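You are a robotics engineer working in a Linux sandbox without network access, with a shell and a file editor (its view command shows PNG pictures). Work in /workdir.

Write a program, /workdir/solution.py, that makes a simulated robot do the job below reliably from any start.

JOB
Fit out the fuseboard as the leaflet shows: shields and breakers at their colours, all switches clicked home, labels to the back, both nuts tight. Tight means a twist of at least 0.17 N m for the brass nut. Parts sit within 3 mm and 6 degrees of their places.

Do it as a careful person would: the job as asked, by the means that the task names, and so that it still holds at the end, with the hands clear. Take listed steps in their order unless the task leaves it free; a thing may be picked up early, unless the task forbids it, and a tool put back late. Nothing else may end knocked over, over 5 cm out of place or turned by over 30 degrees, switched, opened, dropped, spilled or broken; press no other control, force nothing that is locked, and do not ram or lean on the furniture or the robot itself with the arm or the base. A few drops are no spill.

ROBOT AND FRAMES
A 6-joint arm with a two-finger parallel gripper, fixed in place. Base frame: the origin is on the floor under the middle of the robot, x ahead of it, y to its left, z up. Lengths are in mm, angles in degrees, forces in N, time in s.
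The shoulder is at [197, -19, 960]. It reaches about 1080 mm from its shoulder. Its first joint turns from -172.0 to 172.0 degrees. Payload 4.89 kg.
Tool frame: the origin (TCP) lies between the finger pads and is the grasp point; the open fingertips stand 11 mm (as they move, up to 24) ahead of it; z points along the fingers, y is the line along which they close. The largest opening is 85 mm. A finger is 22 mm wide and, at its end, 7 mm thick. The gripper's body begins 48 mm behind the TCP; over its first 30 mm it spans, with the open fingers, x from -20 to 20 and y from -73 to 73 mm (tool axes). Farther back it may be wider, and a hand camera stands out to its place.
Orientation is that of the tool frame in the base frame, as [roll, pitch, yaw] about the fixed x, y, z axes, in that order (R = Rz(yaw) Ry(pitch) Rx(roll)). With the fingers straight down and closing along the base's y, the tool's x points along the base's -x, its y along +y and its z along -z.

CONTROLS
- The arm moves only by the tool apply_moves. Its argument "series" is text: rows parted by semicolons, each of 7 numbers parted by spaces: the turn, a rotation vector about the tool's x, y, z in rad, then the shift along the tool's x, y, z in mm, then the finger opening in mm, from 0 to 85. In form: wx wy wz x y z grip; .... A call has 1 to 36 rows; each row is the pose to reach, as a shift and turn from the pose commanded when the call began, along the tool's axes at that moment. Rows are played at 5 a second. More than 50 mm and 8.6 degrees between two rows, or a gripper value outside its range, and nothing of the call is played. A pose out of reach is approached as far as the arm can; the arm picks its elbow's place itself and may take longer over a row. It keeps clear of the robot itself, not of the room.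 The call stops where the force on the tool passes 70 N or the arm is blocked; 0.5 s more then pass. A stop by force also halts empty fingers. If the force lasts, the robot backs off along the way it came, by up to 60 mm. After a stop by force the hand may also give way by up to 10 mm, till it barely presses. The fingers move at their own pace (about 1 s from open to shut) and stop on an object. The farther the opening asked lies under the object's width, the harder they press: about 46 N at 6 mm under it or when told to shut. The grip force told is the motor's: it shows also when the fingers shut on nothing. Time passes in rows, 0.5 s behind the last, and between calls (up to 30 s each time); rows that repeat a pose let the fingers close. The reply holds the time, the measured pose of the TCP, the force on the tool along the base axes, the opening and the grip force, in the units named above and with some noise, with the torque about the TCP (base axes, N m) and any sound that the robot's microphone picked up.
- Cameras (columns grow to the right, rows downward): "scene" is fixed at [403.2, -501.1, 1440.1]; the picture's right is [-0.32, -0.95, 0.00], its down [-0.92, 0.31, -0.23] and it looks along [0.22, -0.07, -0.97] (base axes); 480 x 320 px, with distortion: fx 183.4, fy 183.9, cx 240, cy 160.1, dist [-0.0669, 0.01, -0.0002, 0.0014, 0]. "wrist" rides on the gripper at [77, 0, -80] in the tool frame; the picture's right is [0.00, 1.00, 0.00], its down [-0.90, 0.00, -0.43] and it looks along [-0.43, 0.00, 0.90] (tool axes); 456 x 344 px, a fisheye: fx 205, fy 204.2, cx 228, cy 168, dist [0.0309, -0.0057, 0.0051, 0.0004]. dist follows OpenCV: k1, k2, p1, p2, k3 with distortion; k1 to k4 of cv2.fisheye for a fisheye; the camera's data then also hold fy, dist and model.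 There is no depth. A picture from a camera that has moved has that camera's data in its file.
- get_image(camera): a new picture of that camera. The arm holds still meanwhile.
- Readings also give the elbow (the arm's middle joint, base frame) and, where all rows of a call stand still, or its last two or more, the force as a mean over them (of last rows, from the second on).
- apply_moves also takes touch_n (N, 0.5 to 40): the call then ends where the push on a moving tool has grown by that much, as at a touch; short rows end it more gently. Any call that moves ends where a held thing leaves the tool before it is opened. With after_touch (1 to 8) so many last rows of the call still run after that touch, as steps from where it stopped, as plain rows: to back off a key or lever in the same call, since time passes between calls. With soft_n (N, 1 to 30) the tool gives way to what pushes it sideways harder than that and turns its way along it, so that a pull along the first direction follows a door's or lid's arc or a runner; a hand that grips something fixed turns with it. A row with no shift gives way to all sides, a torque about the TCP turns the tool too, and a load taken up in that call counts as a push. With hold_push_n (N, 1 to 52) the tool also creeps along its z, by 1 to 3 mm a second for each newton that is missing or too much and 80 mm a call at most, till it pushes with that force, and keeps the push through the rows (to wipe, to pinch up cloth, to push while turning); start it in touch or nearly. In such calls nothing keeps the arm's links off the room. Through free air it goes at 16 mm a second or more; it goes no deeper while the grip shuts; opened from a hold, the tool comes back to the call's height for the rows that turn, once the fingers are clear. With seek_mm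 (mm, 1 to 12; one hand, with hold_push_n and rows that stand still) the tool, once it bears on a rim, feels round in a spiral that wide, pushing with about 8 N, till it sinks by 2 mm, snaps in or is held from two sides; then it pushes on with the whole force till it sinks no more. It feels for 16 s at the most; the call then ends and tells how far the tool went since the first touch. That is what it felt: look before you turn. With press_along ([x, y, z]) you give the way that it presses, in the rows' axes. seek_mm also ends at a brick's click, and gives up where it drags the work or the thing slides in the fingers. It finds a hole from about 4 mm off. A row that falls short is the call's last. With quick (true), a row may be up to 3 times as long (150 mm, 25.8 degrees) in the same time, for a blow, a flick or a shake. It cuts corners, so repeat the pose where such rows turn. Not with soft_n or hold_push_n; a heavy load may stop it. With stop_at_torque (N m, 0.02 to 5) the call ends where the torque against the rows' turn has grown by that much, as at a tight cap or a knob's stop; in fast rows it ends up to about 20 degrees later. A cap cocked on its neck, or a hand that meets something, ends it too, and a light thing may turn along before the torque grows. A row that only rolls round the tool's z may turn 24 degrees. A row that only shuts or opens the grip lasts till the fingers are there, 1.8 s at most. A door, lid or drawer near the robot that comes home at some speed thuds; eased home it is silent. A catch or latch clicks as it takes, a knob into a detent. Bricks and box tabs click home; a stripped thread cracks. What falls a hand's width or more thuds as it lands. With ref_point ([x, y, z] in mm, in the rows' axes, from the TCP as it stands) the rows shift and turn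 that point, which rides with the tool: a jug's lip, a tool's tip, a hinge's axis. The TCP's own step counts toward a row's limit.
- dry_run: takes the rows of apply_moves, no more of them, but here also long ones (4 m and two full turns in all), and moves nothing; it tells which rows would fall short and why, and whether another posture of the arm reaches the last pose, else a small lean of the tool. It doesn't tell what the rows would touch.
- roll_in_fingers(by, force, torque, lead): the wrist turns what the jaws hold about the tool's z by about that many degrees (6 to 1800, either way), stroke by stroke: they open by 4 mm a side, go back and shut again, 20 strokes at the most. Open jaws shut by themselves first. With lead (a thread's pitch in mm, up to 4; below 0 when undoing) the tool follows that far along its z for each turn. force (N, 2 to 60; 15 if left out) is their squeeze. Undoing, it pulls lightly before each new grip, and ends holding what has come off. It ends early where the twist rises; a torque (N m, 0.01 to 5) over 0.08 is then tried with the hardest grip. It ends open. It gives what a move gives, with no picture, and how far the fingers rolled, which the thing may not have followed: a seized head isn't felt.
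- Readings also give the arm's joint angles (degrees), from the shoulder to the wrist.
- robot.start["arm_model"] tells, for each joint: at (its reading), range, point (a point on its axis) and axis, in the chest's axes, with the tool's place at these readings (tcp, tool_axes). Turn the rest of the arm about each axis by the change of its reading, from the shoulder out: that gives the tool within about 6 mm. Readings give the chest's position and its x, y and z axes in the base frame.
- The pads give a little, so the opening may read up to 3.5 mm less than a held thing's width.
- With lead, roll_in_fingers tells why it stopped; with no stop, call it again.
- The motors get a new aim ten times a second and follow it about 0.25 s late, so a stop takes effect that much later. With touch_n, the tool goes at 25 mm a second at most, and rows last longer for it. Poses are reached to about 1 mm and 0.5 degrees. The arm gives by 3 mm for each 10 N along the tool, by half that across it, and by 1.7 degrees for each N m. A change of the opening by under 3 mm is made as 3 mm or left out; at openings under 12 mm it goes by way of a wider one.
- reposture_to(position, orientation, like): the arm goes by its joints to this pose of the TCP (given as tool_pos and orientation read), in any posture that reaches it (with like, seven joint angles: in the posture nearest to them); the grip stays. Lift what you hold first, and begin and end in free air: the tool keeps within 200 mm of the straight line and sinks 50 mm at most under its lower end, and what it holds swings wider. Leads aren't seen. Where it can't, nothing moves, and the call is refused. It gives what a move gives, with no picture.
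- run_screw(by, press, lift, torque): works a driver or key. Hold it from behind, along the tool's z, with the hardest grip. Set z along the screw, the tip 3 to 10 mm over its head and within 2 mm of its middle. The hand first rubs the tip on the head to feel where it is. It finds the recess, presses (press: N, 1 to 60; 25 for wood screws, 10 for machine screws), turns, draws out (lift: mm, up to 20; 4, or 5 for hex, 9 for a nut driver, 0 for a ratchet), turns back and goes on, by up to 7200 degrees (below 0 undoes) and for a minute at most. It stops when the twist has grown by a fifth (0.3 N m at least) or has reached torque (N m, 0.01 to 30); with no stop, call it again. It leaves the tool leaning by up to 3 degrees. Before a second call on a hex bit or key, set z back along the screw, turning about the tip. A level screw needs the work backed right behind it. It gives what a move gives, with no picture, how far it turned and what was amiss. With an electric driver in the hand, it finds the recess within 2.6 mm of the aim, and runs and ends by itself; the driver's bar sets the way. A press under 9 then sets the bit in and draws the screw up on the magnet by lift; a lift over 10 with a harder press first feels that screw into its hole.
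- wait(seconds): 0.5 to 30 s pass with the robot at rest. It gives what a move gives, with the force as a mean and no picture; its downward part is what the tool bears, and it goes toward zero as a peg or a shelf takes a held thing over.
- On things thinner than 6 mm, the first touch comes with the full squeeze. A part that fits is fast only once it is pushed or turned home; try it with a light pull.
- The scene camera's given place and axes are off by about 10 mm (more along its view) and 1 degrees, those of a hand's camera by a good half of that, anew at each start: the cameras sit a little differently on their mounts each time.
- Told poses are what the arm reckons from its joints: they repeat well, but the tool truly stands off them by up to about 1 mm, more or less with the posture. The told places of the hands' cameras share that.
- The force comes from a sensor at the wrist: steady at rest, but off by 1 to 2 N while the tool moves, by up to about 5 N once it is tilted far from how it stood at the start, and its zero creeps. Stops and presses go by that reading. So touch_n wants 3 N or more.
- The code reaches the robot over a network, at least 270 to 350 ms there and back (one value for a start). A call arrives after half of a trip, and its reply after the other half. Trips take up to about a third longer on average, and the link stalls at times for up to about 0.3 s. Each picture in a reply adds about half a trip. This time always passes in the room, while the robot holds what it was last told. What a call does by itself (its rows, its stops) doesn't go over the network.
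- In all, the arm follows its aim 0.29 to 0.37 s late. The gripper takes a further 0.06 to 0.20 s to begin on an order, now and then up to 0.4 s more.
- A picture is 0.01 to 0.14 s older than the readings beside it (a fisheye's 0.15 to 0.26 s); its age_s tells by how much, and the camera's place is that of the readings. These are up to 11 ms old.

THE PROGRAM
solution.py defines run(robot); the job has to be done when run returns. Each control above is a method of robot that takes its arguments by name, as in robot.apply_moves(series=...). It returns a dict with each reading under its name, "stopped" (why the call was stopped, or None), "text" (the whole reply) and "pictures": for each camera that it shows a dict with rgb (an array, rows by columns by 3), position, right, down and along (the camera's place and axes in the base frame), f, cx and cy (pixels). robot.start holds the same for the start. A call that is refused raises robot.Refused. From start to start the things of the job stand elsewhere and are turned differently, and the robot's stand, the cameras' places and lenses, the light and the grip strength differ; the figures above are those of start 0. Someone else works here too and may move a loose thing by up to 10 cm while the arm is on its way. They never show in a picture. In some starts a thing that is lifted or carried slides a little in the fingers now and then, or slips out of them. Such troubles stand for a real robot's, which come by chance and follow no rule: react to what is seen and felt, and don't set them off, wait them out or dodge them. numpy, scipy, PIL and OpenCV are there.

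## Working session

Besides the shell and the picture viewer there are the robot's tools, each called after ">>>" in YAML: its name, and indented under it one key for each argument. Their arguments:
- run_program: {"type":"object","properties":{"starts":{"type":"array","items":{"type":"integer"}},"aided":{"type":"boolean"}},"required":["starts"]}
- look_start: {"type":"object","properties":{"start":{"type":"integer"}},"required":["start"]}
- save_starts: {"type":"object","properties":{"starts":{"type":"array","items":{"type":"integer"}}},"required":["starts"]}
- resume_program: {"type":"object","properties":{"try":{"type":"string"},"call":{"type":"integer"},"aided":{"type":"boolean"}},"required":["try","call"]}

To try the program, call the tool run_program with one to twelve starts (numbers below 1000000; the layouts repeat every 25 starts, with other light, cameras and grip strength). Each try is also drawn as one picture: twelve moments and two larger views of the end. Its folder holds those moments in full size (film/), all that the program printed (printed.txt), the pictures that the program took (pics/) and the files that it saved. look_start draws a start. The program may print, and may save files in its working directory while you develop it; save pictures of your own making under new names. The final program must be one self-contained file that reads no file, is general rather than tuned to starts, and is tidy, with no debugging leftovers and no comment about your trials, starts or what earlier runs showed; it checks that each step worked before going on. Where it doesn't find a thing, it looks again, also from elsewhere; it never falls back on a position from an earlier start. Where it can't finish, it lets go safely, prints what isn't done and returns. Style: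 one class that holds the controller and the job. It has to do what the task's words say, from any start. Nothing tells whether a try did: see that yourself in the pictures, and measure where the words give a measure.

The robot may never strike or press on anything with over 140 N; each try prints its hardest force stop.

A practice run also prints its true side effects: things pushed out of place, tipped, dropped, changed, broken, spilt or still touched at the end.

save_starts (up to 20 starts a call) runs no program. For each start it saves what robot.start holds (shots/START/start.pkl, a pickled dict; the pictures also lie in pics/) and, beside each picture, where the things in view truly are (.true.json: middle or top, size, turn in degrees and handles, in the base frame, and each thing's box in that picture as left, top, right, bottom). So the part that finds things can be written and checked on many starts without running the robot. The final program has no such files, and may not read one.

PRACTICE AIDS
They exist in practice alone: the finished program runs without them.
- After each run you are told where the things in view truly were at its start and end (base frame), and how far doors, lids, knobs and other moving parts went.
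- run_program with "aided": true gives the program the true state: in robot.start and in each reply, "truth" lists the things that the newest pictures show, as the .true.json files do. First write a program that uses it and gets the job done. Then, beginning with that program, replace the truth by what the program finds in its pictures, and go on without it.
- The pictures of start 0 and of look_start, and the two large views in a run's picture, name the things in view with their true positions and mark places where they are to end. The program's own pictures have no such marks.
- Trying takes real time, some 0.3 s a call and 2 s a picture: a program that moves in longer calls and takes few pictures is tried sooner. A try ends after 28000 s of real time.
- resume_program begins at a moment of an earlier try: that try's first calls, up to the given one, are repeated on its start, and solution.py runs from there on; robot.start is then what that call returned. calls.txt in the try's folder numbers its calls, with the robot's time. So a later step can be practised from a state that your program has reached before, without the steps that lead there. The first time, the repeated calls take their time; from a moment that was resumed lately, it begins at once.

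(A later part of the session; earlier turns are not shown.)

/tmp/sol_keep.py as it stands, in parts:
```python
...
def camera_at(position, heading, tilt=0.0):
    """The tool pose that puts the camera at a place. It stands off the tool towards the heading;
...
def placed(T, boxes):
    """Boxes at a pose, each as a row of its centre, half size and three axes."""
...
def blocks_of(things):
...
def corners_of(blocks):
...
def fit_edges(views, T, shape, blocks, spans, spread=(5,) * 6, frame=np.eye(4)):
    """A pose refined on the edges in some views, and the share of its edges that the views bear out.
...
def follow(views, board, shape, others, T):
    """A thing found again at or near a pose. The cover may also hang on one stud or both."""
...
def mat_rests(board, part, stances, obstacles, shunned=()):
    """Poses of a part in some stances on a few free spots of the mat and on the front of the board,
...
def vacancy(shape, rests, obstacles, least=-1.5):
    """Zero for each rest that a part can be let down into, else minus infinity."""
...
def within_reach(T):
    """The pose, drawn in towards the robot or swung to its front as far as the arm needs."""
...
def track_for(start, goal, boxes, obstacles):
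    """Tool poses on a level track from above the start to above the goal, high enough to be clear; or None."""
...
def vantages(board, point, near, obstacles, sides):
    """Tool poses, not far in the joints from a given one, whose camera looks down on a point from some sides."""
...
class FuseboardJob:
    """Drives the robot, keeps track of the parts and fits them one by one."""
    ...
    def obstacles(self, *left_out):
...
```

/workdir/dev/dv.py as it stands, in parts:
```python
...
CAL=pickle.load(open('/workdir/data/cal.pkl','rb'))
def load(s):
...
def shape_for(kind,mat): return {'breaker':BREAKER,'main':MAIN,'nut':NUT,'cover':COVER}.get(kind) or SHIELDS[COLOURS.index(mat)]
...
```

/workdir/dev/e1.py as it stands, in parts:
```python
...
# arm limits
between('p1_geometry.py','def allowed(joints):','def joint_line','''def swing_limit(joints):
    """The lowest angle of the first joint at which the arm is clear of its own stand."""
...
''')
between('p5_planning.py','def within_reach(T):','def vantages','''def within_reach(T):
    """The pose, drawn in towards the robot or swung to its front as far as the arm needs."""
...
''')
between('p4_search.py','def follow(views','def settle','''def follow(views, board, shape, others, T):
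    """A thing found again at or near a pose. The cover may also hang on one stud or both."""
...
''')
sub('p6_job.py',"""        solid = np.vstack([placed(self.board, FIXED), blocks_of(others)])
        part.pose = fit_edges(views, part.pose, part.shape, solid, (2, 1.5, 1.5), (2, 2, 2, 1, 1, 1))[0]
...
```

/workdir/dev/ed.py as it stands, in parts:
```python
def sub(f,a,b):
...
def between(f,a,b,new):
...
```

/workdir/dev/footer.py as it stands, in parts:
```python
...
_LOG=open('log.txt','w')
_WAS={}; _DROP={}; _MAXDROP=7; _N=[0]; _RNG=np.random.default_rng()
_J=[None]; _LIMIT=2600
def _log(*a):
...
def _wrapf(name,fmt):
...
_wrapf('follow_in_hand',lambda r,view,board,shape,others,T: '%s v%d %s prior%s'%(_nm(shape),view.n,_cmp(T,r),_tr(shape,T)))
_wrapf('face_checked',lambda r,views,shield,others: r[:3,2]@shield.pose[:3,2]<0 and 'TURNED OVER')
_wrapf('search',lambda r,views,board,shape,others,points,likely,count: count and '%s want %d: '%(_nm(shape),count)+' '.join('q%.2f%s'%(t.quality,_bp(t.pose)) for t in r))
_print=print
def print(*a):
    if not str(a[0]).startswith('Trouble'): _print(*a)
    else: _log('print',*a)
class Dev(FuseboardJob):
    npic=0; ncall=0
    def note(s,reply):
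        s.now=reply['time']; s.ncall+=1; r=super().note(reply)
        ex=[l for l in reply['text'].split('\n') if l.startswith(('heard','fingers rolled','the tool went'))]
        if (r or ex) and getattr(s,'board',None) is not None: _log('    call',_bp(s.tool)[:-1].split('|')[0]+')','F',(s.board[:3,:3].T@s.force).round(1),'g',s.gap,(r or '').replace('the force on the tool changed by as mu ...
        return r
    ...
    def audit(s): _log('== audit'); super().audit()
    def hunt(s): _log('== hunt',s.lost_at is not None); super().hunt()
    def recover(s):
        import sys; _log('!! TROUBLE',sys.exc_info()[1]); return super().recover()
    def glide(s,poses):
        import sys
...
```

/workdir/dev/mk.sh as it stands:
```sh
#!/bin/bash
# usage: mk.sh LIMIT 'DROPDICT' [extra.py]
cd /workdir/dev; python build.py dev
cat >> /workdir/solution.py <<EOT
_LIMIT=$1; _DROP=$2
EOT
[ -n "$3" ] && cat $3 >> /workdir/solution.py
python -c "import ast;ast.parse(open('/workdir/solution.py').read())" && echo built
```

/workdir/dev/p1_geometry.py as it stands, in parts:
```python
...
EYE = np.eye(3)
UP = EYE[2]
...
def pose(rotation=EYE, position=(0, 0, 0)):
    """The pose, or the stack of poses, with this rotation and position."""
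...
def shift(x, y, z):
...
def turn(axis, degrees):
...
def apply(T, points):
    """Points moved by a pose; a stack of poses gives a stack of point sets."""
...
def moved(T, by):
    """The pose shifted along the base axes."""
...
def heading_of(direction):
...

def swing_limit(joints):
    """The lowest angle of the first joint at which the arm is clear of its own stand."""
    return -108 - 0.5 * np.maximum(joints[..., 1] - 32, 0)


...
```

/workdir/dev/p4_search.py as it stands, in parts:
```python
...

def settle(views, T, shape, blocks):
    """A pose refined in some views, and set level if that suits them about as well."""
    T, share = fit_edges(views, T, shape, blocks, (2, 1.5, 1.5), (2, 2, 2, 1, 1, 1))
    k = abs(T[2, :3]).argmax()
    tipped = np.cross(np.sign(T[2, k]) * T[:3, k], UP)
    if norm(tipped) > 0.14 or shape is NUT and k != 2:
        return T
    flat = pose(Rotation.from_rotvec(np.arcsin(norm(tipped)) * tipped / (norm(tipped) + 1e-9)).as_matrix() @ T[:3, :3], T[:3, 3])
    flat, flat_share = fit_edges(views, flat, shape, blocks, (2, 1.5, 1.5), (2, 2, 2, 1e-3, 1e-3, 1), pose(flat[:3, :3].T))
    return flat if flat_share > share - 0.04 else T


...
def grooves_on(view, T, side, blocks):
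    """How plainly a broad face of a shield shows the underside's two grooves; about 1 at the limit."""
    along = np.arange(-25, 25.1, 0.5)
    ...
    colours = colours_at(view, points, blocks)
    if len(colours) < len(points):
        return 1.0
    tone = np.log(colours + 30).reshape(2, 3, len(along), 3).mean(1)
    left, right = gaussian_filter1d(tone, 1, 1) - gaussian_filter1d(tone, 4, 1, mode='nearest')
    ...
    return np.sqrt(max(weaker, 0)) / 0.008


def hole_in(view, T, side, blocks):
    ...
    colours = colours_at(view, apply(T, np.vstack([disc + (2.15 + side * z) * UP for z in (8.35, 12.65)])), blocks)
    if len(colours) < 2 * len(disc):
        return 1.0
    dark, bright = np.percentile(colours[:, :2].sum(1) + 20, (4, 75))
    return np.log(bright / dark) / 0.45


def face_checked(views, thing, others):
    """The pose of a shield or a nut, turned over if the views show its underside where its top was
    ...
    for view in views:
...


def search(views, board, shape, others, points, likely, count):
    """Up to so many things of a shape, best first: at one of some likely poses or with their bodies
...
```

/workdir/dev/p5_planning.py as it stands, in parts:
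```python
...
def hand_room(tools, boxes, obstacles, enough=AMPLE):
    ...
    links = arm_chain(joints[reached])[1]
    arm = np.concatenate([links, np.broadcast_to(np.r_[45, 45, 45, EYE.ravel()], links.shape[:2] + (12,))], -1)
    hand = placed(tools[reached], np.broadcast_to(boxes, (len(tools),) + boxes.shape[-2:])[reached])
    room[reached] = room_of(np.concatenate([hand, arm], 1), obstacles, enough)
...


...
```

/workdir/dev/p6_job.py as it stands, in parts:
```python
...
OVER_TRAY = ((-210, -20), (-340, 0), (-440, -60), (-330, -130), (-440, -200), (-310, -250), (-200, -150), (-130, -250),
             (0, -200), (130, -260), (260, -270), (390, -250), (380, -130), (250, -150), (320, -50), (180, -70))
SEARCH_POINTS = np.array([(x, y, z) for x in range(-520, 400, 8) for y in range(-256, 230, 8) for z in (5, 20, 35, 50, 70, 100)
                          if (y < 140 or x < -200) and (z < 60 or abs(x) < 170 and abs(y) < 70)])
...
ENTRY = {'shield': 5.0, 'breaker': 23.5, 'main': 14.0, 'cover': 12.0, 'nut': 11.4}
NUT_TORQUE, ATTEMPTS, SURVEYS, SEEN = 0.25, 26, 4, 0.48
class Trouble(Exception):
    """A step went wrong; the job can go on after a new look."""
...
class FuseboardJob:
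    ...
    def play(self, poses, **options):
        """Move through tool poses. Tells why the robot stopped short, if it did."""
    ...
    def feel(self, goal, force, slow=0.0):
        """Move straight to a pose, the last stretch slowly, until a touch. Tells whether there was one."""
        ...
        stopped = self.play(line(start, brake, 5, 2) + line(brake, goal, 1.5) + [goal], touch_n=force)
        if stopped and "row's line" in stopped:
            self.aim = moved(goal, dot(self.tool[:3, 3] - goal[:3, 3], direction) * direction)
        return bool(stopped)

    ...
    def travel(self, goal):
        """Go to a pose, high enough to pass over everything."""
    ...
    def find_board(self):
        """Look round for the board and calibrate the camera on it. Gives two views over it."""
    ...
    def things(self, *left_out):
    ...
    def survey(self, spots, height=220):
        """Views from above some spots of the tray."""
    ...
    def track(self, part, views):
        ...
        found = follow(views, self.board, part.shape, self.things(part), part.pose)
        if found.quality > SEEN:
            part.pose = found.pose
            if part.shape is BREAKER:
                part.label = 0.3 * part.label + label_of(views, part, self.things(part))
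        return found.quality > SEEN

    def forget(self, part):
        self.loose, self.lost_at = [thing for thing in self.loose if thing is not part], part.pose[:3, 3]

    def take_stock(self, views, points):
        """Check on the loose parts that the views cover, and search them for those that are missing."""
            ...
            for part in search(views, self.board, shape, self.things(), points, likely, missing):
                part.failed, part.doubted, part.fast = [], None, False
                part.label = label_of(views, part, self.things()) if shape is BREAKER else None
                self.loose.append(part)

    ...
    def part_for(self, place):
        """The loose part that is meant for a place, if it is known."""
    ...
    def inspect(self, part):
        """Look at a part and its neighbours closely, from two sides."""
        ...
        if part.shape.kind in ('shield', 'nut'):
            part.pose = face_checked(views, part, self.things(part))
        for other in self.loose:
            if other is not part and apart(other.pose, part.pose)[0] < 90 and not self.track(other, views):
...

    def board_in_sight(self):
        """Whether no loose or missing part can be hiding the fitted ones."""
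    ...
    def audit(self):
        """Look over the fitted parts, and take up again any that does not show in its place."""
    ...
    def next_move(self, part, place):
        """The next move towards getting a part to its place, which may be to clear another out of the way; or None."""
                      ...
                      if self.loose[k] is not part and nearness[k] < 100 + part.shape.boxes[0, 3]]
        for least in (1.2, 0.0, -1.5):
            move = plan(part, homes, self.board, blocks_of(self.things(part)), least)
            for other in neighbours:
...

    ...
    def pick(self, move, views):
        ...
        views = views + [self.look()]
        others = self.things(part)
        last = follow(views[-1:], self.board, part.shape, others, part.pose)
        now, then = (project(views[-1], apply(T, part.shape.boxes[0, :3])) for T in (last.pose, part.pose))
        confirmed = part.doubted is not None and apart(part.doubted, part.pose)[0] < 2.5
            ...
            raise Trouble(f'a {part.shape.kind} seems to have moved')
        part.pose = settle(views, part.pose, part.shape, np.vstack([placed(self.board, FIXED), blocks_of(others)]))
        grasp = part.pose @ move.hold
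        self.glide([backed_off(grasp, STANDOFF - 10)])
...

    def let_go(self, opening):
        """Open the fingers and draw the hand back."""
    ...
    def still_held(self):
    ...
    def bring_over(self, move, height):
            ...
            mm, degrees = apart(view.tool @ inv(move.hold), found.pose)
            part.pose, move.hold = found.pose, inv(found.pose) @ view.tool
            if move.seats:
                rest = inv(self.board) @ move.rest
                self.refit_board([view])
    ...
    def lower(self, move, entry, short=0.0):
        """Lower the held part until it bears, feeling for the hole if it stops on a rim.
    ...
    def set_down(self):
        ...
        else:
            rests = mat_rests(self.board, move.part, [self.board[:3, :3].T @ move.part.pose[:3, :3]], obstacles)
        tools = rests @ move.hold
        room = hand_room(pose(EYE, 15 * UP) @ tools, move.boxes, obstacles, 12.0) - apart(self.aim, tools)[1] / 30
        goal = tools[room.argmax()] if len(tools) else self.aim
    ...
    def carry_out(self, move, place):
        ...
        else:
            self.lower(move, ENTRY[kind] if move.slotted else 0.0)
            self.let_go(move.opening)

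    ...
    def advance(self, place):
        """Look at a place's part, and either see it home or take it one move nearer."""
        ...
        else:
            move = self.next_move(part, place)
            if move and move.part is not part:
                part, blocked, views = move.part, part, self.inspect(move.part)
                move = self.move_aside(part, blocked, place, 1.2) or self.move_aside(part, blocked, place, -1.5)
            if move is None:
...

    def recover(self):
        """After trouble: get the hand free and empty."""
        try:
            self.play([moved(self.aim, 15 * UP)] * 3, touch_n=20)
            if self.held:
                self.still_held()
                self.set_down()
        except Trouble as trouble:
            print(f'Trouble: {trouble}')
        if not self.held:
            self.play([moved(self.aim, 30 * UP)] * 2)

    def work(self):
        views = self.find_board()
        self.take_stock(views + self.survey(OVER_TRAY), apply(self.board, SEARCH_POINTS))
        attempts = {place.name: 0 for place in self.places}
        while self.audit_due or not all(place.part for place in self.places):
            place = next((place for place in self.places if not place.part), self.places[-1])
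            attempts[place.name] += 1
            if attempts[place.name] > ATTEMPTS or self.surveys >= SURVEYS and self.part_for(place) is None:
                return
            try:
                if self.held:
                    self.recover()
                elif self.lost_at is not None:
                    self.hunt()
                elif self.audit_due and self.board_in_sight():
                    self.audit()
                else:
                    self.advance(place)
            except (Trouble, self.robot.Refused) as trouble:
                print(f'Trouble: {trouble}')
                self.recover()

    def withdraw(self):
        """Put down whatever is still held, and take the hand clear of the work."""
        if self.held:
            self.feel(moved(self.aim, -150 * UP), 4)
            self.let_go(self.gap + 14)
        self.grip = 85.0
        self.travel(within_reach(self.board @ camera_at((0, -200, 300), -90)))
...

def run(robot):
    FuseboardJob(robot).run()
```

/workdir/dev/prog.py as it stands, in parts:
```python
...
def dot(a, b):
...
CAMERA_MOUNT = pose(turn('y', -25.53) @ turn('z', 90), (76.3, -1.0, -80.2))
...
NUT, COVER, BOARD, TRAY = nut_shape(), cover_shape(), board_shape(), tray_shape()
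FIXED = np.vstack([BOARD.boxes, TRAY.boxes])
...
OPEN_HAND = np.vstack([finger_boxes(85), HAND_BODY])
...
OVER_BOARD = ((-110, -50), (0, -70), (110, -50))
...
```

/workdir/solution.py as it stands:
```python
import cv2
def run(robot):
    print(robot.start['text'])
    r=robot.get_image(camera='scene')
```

```bash
cd /workdir/dev; cat ed.py; rm -rf ../dev_bak3; mkdir ../dev_bak3; cp p[0-9]_*.py footer.py ../dev_bak3/; cat > t_tmp.py <<'E'
from ed import *
sub('p1_geometry.py','''def swing_limit(joints):''','''# The half sizes of upright boxes round those points. The forearm needs most room under its end.
LINK_SIZES = np.array([(60, 60, 60), (70, 70, 105)] + [(48, 48, 52)] * 5)


def swing_limit(joints):''')
sub('p5_planning.py','''    arm = np.concatenate([links, np.broadcast_to(np.r_[45, 45, 45, EYE.ravel()], links.shape[:2] + (12,))], -1)
''','''    arm = placed(pose(), np.concatenate([links, np.broadcast_to(LINK_SIZES, links.shape)], -1))
''')
sub('p4_search.py','''def settle(views, T, shape, blocks):
    """A pose refined in some views, and set level if that suits them about as well."""
    T, share = fit_edges(views, T, shape, blocks, (2, 1.5, 1.5), (2, 2, 2, 1, 1, 1))
    k = abs(T[2, :3]).argmax()
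    tipped = np.cross(np.sign(T[2, k]) * T[:3, k], UP)
    if norm(tipped) > 0.14 or shape is NUT and k != 2:
        return T
    flat = pose(Rotation.from_rotvec(np.arcsin(norm(tipped)) * tipped / (norm(tipped) + 1e-9)).as_matrix() @ T[:3, :3], T[:3, 3])
    flat, flat_share = fit_edges(views, flat, shape, blocks, (2, 1.5, 1.5), (2, 2, 2, 1e-3, 1e-3, 1), pose(flat[:3, :3].T))
    return flat if flat_share > share - 0.04 else T
''','''def settle(views, board, thing, others):
    """A thing's pose refined in some views. If that suits them about as well, it is set level, and
    down on the surface that it is next to."""
    shape, blocks = thing.shape, np.vstack([placed(board, FIXED), blocks_of(others)])
    T, share = fit_edges(views, thing.pose, shape, blocks, (2, 1.5, 1.5), (2, 2, 2, 1, 1, 1))
    if shape is NUT and abs(T[2, 2]) < 0.5:
        T = T @ pose(turn('z', heading_of(T[2, :3])))
    k = abs(T[2, :3]).argmax()
    tipped = np.cross(np.sign(T[2, k]) * T[:3, k], UP)
    if norm(tipped) > 0.14:
        return T
    flat = pose(Rotation.from_rotvec(tipped).as_matrix() @ T[:3, :3], T[:3, 3])
    flat, flat_share = fit_edges(views, flat, shape, blocks, (2, 1.5, 1.5), (2, 2, 2, 1e-3, 1e-3, 1),
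                                 pose(flat[:3, :3].T))
    bottom = corners_of(placed(inv(board) @ flat, shape.boxes[:2]))[..., 2].min()
    drop = min((bottom - surface for surface in (TABLE, 0, HOLDER_TOP, RACK_TOP, BOARD_TOP)), key=abs)
    return moved(flat, -drop * (abs(drop) < 2.2) * UP) if flat_share > share - 0.04 else T
''')
sub('p4_search.py','''    if len(colours) < len(points):
        return 1.0
''','''    if len(colours) < len(points):
        return None
''')
sub('p4_search.py','''    if len(colours) < 2 * len(disc):
        return 1.0
''','''    if len(colours) < 2 * len(disc):
        return None
''')
between('p4_search.py','def face_checked(','def search(','''def faces_seen(views, thing, others):
    """For each view that shows the top (1) or the underside (-1) of a shield or a nut, going by its pose:
    which of them, and how much that face looks like an underside."""
    seen, marks_on = [], hole_in if thing.shape is NUT else grooves_on
    for view in views:
        eye = apply(inv(thing.pose), view.camera[:3, 3])
        if abs(eye[2]) > 0.6 * norm(eye):
            seen.append((np.sign(eye[2]), marks_on(view, thing.pose, np.sign(eye[2]), blocks_of(others))))
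    return [(side, marks) for side, marks in seen if marks is not None]


def turned_over(T, shape):
    middle = shift(*shape.boxes[0, :3])
    return T @ middle @ pose(turn('y', 180)) @ inv(middle)


''')
E
python t_tmp.py; grep -n "def search" -B3 -A2 p4_search.py; grep -n "def face" p4_search.py
```

```text
def sub(f,a,b):
    s=open(f).read(); assert s.count(a)==1,(f,a,s.count(a)); open(f,'w').write(s.replace(a,b))
def between(f,a,b,new):
    s=open(f).read(); i=s.index(a); j=s.index(b,i+1) if b else len(s); open(f,'w').write(s[:i]+new+s[j:])
367-    return T @ middle @ pose(turn('y', 180)) @ inv(middle)
368-
369-
370:def search(views, board, shape, others, points, likely, count):
371-    """Up to so many things of a shape, best first: at one of some likely poses or with their bodies
372-    near some of the points."""
354:def faces_seen(views, thing, others):
```

```bash
cd /workdir/dev; cat > t_tmp.py <<'E'
from ed import *
f='p6_job.py'
sub(f,'''        if stopped and "row's line" in stopped:
''','''        if stopped and 'blocked' in stopped:
            raise Trouble(stopped)
        if stopped and "row's line" in stopped:
''')
sub(f,'''        if found.quality > SEEN:
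            part.pose = found.pose
''','''        if found.quality > SEEN:
            facing = dot(found.pose[:3, 2], part.pose[:3, 2])
            part.grooved &= abs(facing) > 0.7
            part.pose = turned_over(found.pose, part.shape) if part.grooved and facing < 0 else found.pose
''')
sub(f,'''    def forget(self, part):''','''    def check_face(self, part, views, limit):
        """Turn the pose of a shield or a nut over if the views show its underside where its top was thought
        to be, or the reverse. Glare can hide a shield's grooves, so a plain face counts only until they
        have been seen. Tells whether the pose was turned."""
        seen = faces_seen(views, part, self.things(part))
        part.grooved |= part.shape is not NUT and any(marks > limit for _, marks in seen)
        wrong = sum(side * (marks - limit) for side, marks in seen if marks > limit or not part.grooved) > 0
        if wrong:
            part.pose = turned_over(part.pose, part.shape)
        return wrong

    def forget(self, part):''')
sub(f,'''                part.failed, part.doubted, part.fast = [], None, False
''','''                part.failed, part.doubted, part.fast, part.grooved, part.moves = [], None, False, False, 0
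''')
sub(f,'''            part.pose = face_checked(views, part, self.things(part))
''','''            self.check_face(part, views, 1.0)
''')
sub(f,'''        for least in (1.2, 0.0, -1.5):
''','''        for least in (1.2, 0.0, -1.5)[min(part.moves // 3, 2):]:
''')
sub(f,'''        others = self.things(part)
        last = follow(views[-1:], self.board, part.shape, others, part.pose)
''','''        last = follow(views[-1:], self.board, part.shape, self.things(part), part.pose)
''')
sub(f,'''        part.pose = settle(views, part.pose, part.shape, np.vstack([placed(self.board, FIXED), blocks_of(others)]))
''','''        part.pose = settle(views, self.board, part, self.things(part))
''')
sub(f,'''            part.pose, move.hold = found.pose, inv(found.pose) @ view.tool
            if move.seats:
''','''            part.pose = found.pose
            if part.shape.kind == 'shield' and self.check_face(part, [view], 1.5):
                move.rest = turned_over(move.rest, part.shape)
            move.hold = inv(part.pose) @ view.tool
            if move.seats and move.rest[2, 2] < 0:
                raise Trouble('a shield is upside down')
            if move.seats:
''')
sub(f,'''            rests = mat_rests(self.board, move.part, [self.board[:3, :3].T @ move.part.pose[:3, :3]], obstacles)
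        tools = rests @ move.hold
''','''            stance = self.board[:3, :3].T @ move.part.pose[:3, :3]
            rests = mat_rests(self.board, move.part, [stance], obstacles, [self.board[:3, 3]])
            rests = rests[np.isfinite(vacancy(move.part.shape, rests, obstacles, 3.0))]
        tools = rests @ move.hold
''')
sub(f,'''            self.lower(move, ENTRY[kind] if move.slotted else 0.0)
''','''            part.moves += 1
            self.lower(move, ENTRY[kind] if move.slotted else 0.0)
''')
sub(f,'''            move = self.next_move(part, place)
            if move and move.part is not part:
                part, blocked, views = move.part, part, self.inspect(move.part)
''','''            part.pose = settle(views, self.board, part, self.things(part))
            move = self.next_move(part, place)
            if move and move.part is not part:
                part, blocked, views = move.part, part, self.inspect(move.part)
                part.pose = settle(views, self.board, part, self.things(part))
''')
between(f,'    def recover(self):','def run(robot)','''    def recover(self):
        """After trouble: get the hand free and empty."""
        self.play([moved(self.aim, 15 * UP)] * 3, touch_n=20)
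        if self.held:
            self.still_held()
            self.set_down()
        self.play([moved(self.aim, 30 * UP)] * 2)

    def attempt(self, step, *arguments):
        """Take a step. Tells whether it went well."""
        try:
            step(*arguments)
        except (Trouble, ValueError, self.robot.Refused) as trouble:
            print(f'Trouble: {trouble}')
            return False
        return True

    def begin(self):
        self.take_stock(self.find_board() + self.survey(OVER_TRAY), apply(self.board, SEARCH_POINTS))

    def go_on(self, place):
        """Take the step that is most pressing on the way to filling a place."""
        if self.held:
            self.recover()
        elif self.lost_at is not None:
            self.hunt()
        elif self.audit_due and self.board_in_sight():
            self.audit()
        else:
            self.advance(place)

    def work(self):
        attempts = {place.name: 0 for place in self.places}
        while self.audit_due or not all(place.part for place in self.places):
            place = next((place for place in self.places if not place.part), self.places[-1])
            attempts[place.name] += 1
            if attempts[place.name] > ATTEMPTS or self.surveys >= SURVEYS and self.part_for(place) is None:
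                break
            if not self.attempt(self.go_on, place):
                self.attempt(self.recover)

    def put_down(self):
        self.feel(moved(self.aim, -150 * UP), 4)
        self.let_go(self.gap + 14)

    def withdraw(self):
        self.grip = 85.0
        self.travel(within_reach(self.board @ camera_at((0, -200, 300), -90)))

    def run(self):
        if not self.attempt(self.begin):
            self.attempt(self.recover)
        if self.board is not None:
            self.work()
            if self.held:
                self.attempt(self.put_down)
            self.attempt(self.withdraw)
        undone = [place.name for place in self.places if not place.part]
        print('Not done: ' + ', '.join(undone) if undone else 'The fuseboard is fitted out.')


''')
f='footer.py'
sub(f,'''_wrapf('face_checked',lambda r,views,shield,others: r[:3,2]@shield.pose[:3,2]<0 and 'TURNED OVER')
''','')
sub(f,'''    def hunt(s):''','''    def check_face(s,part,views,limit):
        seen=faces_seen(views,part,s.things(part)); r=super().check_face(part,views,limit)
        if r or any(m>0.8 for _,m in seen): _log('    face',[(int(a),round(float(b),2)) for a,b in seen],'TURNED OVER' if r else '')
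        return r
    def attempt(s,step,*a):
        def g(*a):
            try: step(*a)
            except ValueError: _log('VALUEERROR',_tb.format_exc()); raise
            except Exception as e:
                _log('!! TROUBLE',e); raise
        return super().attempt(g,*a)
    def straighten(s,part,views): _log('== straighten'); super().straighten(part,views)
    def set_down(s): _log('== set_down'); super().set_down()
    def hunt(s):''')
sub(f,'''    def recover(s):
        import sys; _log('!! TROUBLE',sys.exc_info()[1]); return super().recover()
''','')
sub(f,'''    else: _log('print',*a)
''','')
sub(f,"if l.startswith(('heard','fingers rolled','the tool went'))]","if l.startswith(('heard','fingers rolled','the tool went')) or 'leant' in l or 'brush' in l]\n        for l in reply['text'].split('\\n'):\n            k=_re.sub(r'[-\\d.]+','',l)[:28]\n            if k not in _SEENL: _SEENL.add(k); _log('NEWLINE',l[:200])")
sub(f,"_WAS={};","import re as _re\n_SEENL=set(); _WAS={};")
E
python t_tmp.py; python build.py dev; cat t_drop.py; cat all.sh; cat stat.sh; cat t_plan2.py
```

```text
from dv import *
import sys,os
class R: start=dict(orientation=[180,0,180],tool_pos=[0,0,0],finger_gap=85,contact_force=[0,0,0],text='',stopped=None)
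FLIP=turn('x',180)
ST={'shield':[EYE,FLIP,turn('y',90),turn('y',-90)],'breaker':ON_SIDE*3+ON_END,'main':ON_SIDE*2+ON_END,'nut':[EYE,FLIP,turn('y',90),turn('y',90)]}
def state(s,k,rng):
    B,c=CAL[s]; j=FuseboardJob(R); j.board=B
    j.loose=[Record(shape=shape_for(a,m),pose=T,label=l,failed=[],doubted=None,fast=False) for a,m,T,l in pickle.load(open('../data/g%d.pkl'%s,'rb'))]
    for pl in j.places[:k]:
        p=j.part_for(pl); pl.part=p; p.pose=B@pl.homes[0]; j.loose=[q for q in j.loose if q is not p]
    pl=j.places[k]; p=j.part_for(pl); a=apply(inv(B),p.pose[:3,3])[:2]; b=pl.homes[0][:2,3]
    obs=np.vstack([placed(B,np.vstack([FIXED,BENCH[:2]])),blocks_of(j.things(p))])
    for _ in range(500):
        xy=a+rng.random()*(b-a)+rng.normal(0,50,2); si=rng.integers(len(ST[p.shape.kind]))
        if xy[1]<-235 or xy[1]>120 or xy[0]>372: continue
        Rm=turn('z',rng.uniform(0,360))@ST[p.shape.kind][si]
        zs=np.arange(130,-12,-0.5); Ts=B@pose(Rm,np.c_[np.tile(xy,(len(zs),1)),zs])
        r=room_of(placed(Ts,p.shape.boxes),obs); i=np.argmax(r<0)-1; T=Ts[i]
        bl=placed(T,p.shape.boxes[:1]); low=corners_of(bl)[0]; low=low[low[:,2]<low[:,2].min()+1]; mid=low.mean(0)
        pr=mid+0.5*(low-mid)-1.5*UP
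        if p.shape is NUT and si==0: pr=pr-4.3*UP
        if (room_of(placed(pose(EYE,pr),box(.1,.1,.1)[None]),obs)<0).all():
            if zs[i]>75 and rng.random()<0.8: continue
            p.pose=T; return j,pl,p,si
def attempt(j,pl,p,rng,n=8):
    txt=''
    for _ in range(n):
        if p.shape.kind in ('shield','nut'): p.pose=face_checked([],p,[])
        m=j.next_move(p,pl)
        if m is None: return txt+('SKEW' if skew_grasp(p,j.obstacles(p)) else 'X')
        if m.seats: return txt
        txt+='(%s%d %d/%d)'%('' if m.part is p else 'B'+m.part.shape.kind[0],m.width,lean(-(m.part.pose@m.hold)[:3,2]),lean(-(m.rest@m.hold)[:3,2]))
        rest=getattr(m,'lands',m.rest)
        m.part.pose=rest if m.slotted else pose(turn('z',rng.normal(0,4))@rest[:3,:3],rest[:3,3]+rng.normal(0,1,3)*(2,2,.5))
    return txt+'LOOP'
if __name__=='__main__':
  for s in eval(sys.argv[1]):
    for k in eval(sys.argv[2]):
        rng=np.random.default_rng(s*100+k+(int(os.environ.get('SEED',0))*10000))
        try: j,pl,p,si=state(s,k,rng)
        except (AttributeError,TypeError): continue
        t0=time.time(); at=untwist(inv(j.board)@p.pose)
        txt=attempt(j,pl,p,rng)
        print(s,k,p.shape.kind,'st%d'%si,at[:3].round(),'%.1fs'%(time.time()-t0),'n%d'%txt.count('('),txt,flush=True)
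export OMP_NUM_THREADS=1 OPENBLAS_NUM_THREADS=1; cd /workdir/dev; python build.py; (python $1 'range(0,25,2)' $2 > /tmp/o1 2>&1 &  python $1 'range(1,25,2)' $2 > /tmp/o2 2>&1; wait); sort -s -n -k1,1 /tmp/o1 /tmp/o2
cat /tmp/o1 /tmp/o2 | awk '{k=$3; n[k]++; if($0~/X$|LOOP$/) f[k]++; else {for(i=4;i<=NF;i++) if($i~/^n[0-9]/) m[k]+=substr($i,2)}; for(i=4;i<=NF;i++) if($i~/^[0-9.]+s$/) t[k]+=$i} END{for(k in n) printf "%s n=%d fail=%d moves=%.2f t=%.1f\n",k,n[k],f[k],m[k]/(n[k]-f[k]),t[k]/n[k]}'
from dv import *
import sys,os
class R: start=dict(orientation=[180,0,180],tool_pos=[0,0,0],finger_gap=85,contact_force=[0,0,0],text='',stopped=None)
rng=np.random.default_rng(1)
for s in eval(sys.argv[1]):
    B,c=CAL[s]; j=FuseboardJob(R); j.board=B; fn='../data/g%d.pkl'%s
    if not os.path.exists(fn):
        B,V,tr=load(s); g=None; views=[]
        for n,v in V.items():
            if n.startswith('sur') or n in('cal0','cal4'): prepare(v,B,g); g=v.grey; views.append(v)
        j.take_stock(views,apply(B,SEARCH_POINTS))
        pickle.dump([(p.shape.kind,p.shape.material,p.pose,p.label) for p in j.loose],open(fn,'wb'))
    j.loose=[Record(shape=shape_for(k,m),pose=T,label=l,failed=[],doubted=None,fast=False) for k,m,T,l in pickle.load(open(fn,'rb'))]
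    t0=time.time(); o=[]
    for pl in j.places:
        txt=''
        for _ in range(7):
            p=j.part_for(pl)
            if p is None: txt+='?'; break
            if p.shape.kind in ('shield','nut'): p.pose=face_checked([],p,[])
            m=j.next_move(p,pl)
            if not m: txt+='X'; break
            if m.seats:
                pl.part=p; p.pose=j.home_near(m.rest,pl); j.loose=[q for q in j.loose if q is not p]; break
            txt+='(%s%d %d/%d)'%('' if m.part is p else 'BLOCKER '+m.part.shape.kind[0],m.width,lean(-(m.part.pose@m.hold)[:3,2]),lean(-(m.rest@m.hold)[:3,2]))
            m.part.pose=m.rest if m.slotted else pose(turn('z',rng.normal(0,4))@m.rest[:3,:3],m.rest[:3,3]+rng.normal(0,1,3)*(2,2,.7))
        else: txt+='LOOP'
        if txt.count('(')>2 or any(k in txt for k in ('X','?','BLOCKER','LOOP')): o.append(pl.name+':'+txt)
    print(s,'%.1fs'%(time.time()-t0),*o,flush=True)
```

```bash
cd /workdir/dev; sed -i '/face_checked/d; s/doubted=None,fast=False/doubted=None,fast=False,grooved=False,moves=0/' t_drop.py t_plan2.py; time bash all.sh t_plan2.py; SEED=7 bash all.sh t_drop.py '(0,6,9,12,14)' > /tmp/drop.txt; bash stat.sh; grep -E "X$|LOOP|SKEW|Error" /tmp/drop.txt
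```

```text
0 8.7s
1 9.6s
2 0.6s
3 2.9s
4 3.4s
5 2.6s
6 3.0s orange breaker:?
7 1.2s
8 1.5s
9 3.1s red breaker:(BLOCKER b52 0/0)(43 30/30)(52 45/45)
10 2.8s
11 2.0s
12 2.9s
13 2.4s
14 3.2s
15 1.2s
16 2.4s
17 3.2s
18 3.7s orange shield:(BLOCKER m52 24/45)
19 2.0s
20 1.4s
21 1.9s
22 2.1s
23 2.9s
24 4.0s
nut n=24 fail=0 moves=1.50 t=5.2
main n=24 fail=0 moves=1.67 t=0.6
breaker n=50 fail=0 moves=1.40 t=0.5
shield n=25 fail=0 moves=1.80 t=1.6
real	0m40.531s
user	1m14.922s
sys	0m0.809s
```

```bash
cd /workdir/dev; cat > t_tmp.py <<'E'
from dv import *
import sys
class R: start=dict(orientation=[180,0,180],tool_pos=[0,0,0],finger_gap=85,contact_force=[0,0,0],text='',stopped=None)
for s in eval(sys.argv[1]):
    B,c=CAL[s]; j=FuseboardJob(R); j.board=B
    j.loose=[Record(shape=shape_for(k,m),pose=T,label=l) for k,m,T,l in pickle.load(open('../data/g%d.pkl'%s,'rb'))]
    obs=j.obstacles(); near=within_reach(B@camera_at((0,-70,220),-90)); out=[]; hs=[]
    for P in [p.pose[:3,3] for p in j.loose]+[apply(B,pl.homes[0,:3,3]) for pl in j.places]:
        v=vantages(B,P,near,obs,[(12,-55),(-12,55)])
        if not v: out.append(('novant',apply(inv(B),P).round())); continue
        hs.append((v[0]@CAMERA_MOUNT)[2,3]-P[2])
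        t=track_for(near,v[0],OPEN_HAND,obs)
        if t is None: out.append(('notrack',apply(inv(B),P).round()))
    for xy in OVER_BOARD+OVER_TRAY:
        g=within_reach(B@camera_at((*xy,220),-90)); t=track_for(near,g,OPEN_HAND,obs); near=g
        if t is None: out.append(('nosurvey',xy))
    print(s,np.round(max(hs)),out)
E
bash all.sh t_tmp.py | tr '\n' ';'; ./mk.sh 3600 "{'shield':0.12,'breaker':0.18,'main':0.4,'cover':0.3,'nut':0.35}"
```

```text
0 170.0 [];1 170.0 [];2 170.0 [];3 170.0 [];4 170.0 [];5 170.0 [];6 170.0 [];7 170.0 [];8 205.0 [];9 170.0 [];10 170.0 [];11 170.0 [];12 170.0 [];13 170.0 [];14 170.0 [];15 170.0 [];16 205.0 [];17 170.0 [];18 170.0 [];19 170.0 [];20 170.0 [];21 170.0 [];22 250.0 [];23 205.0 [];24 170.0 [];built
```

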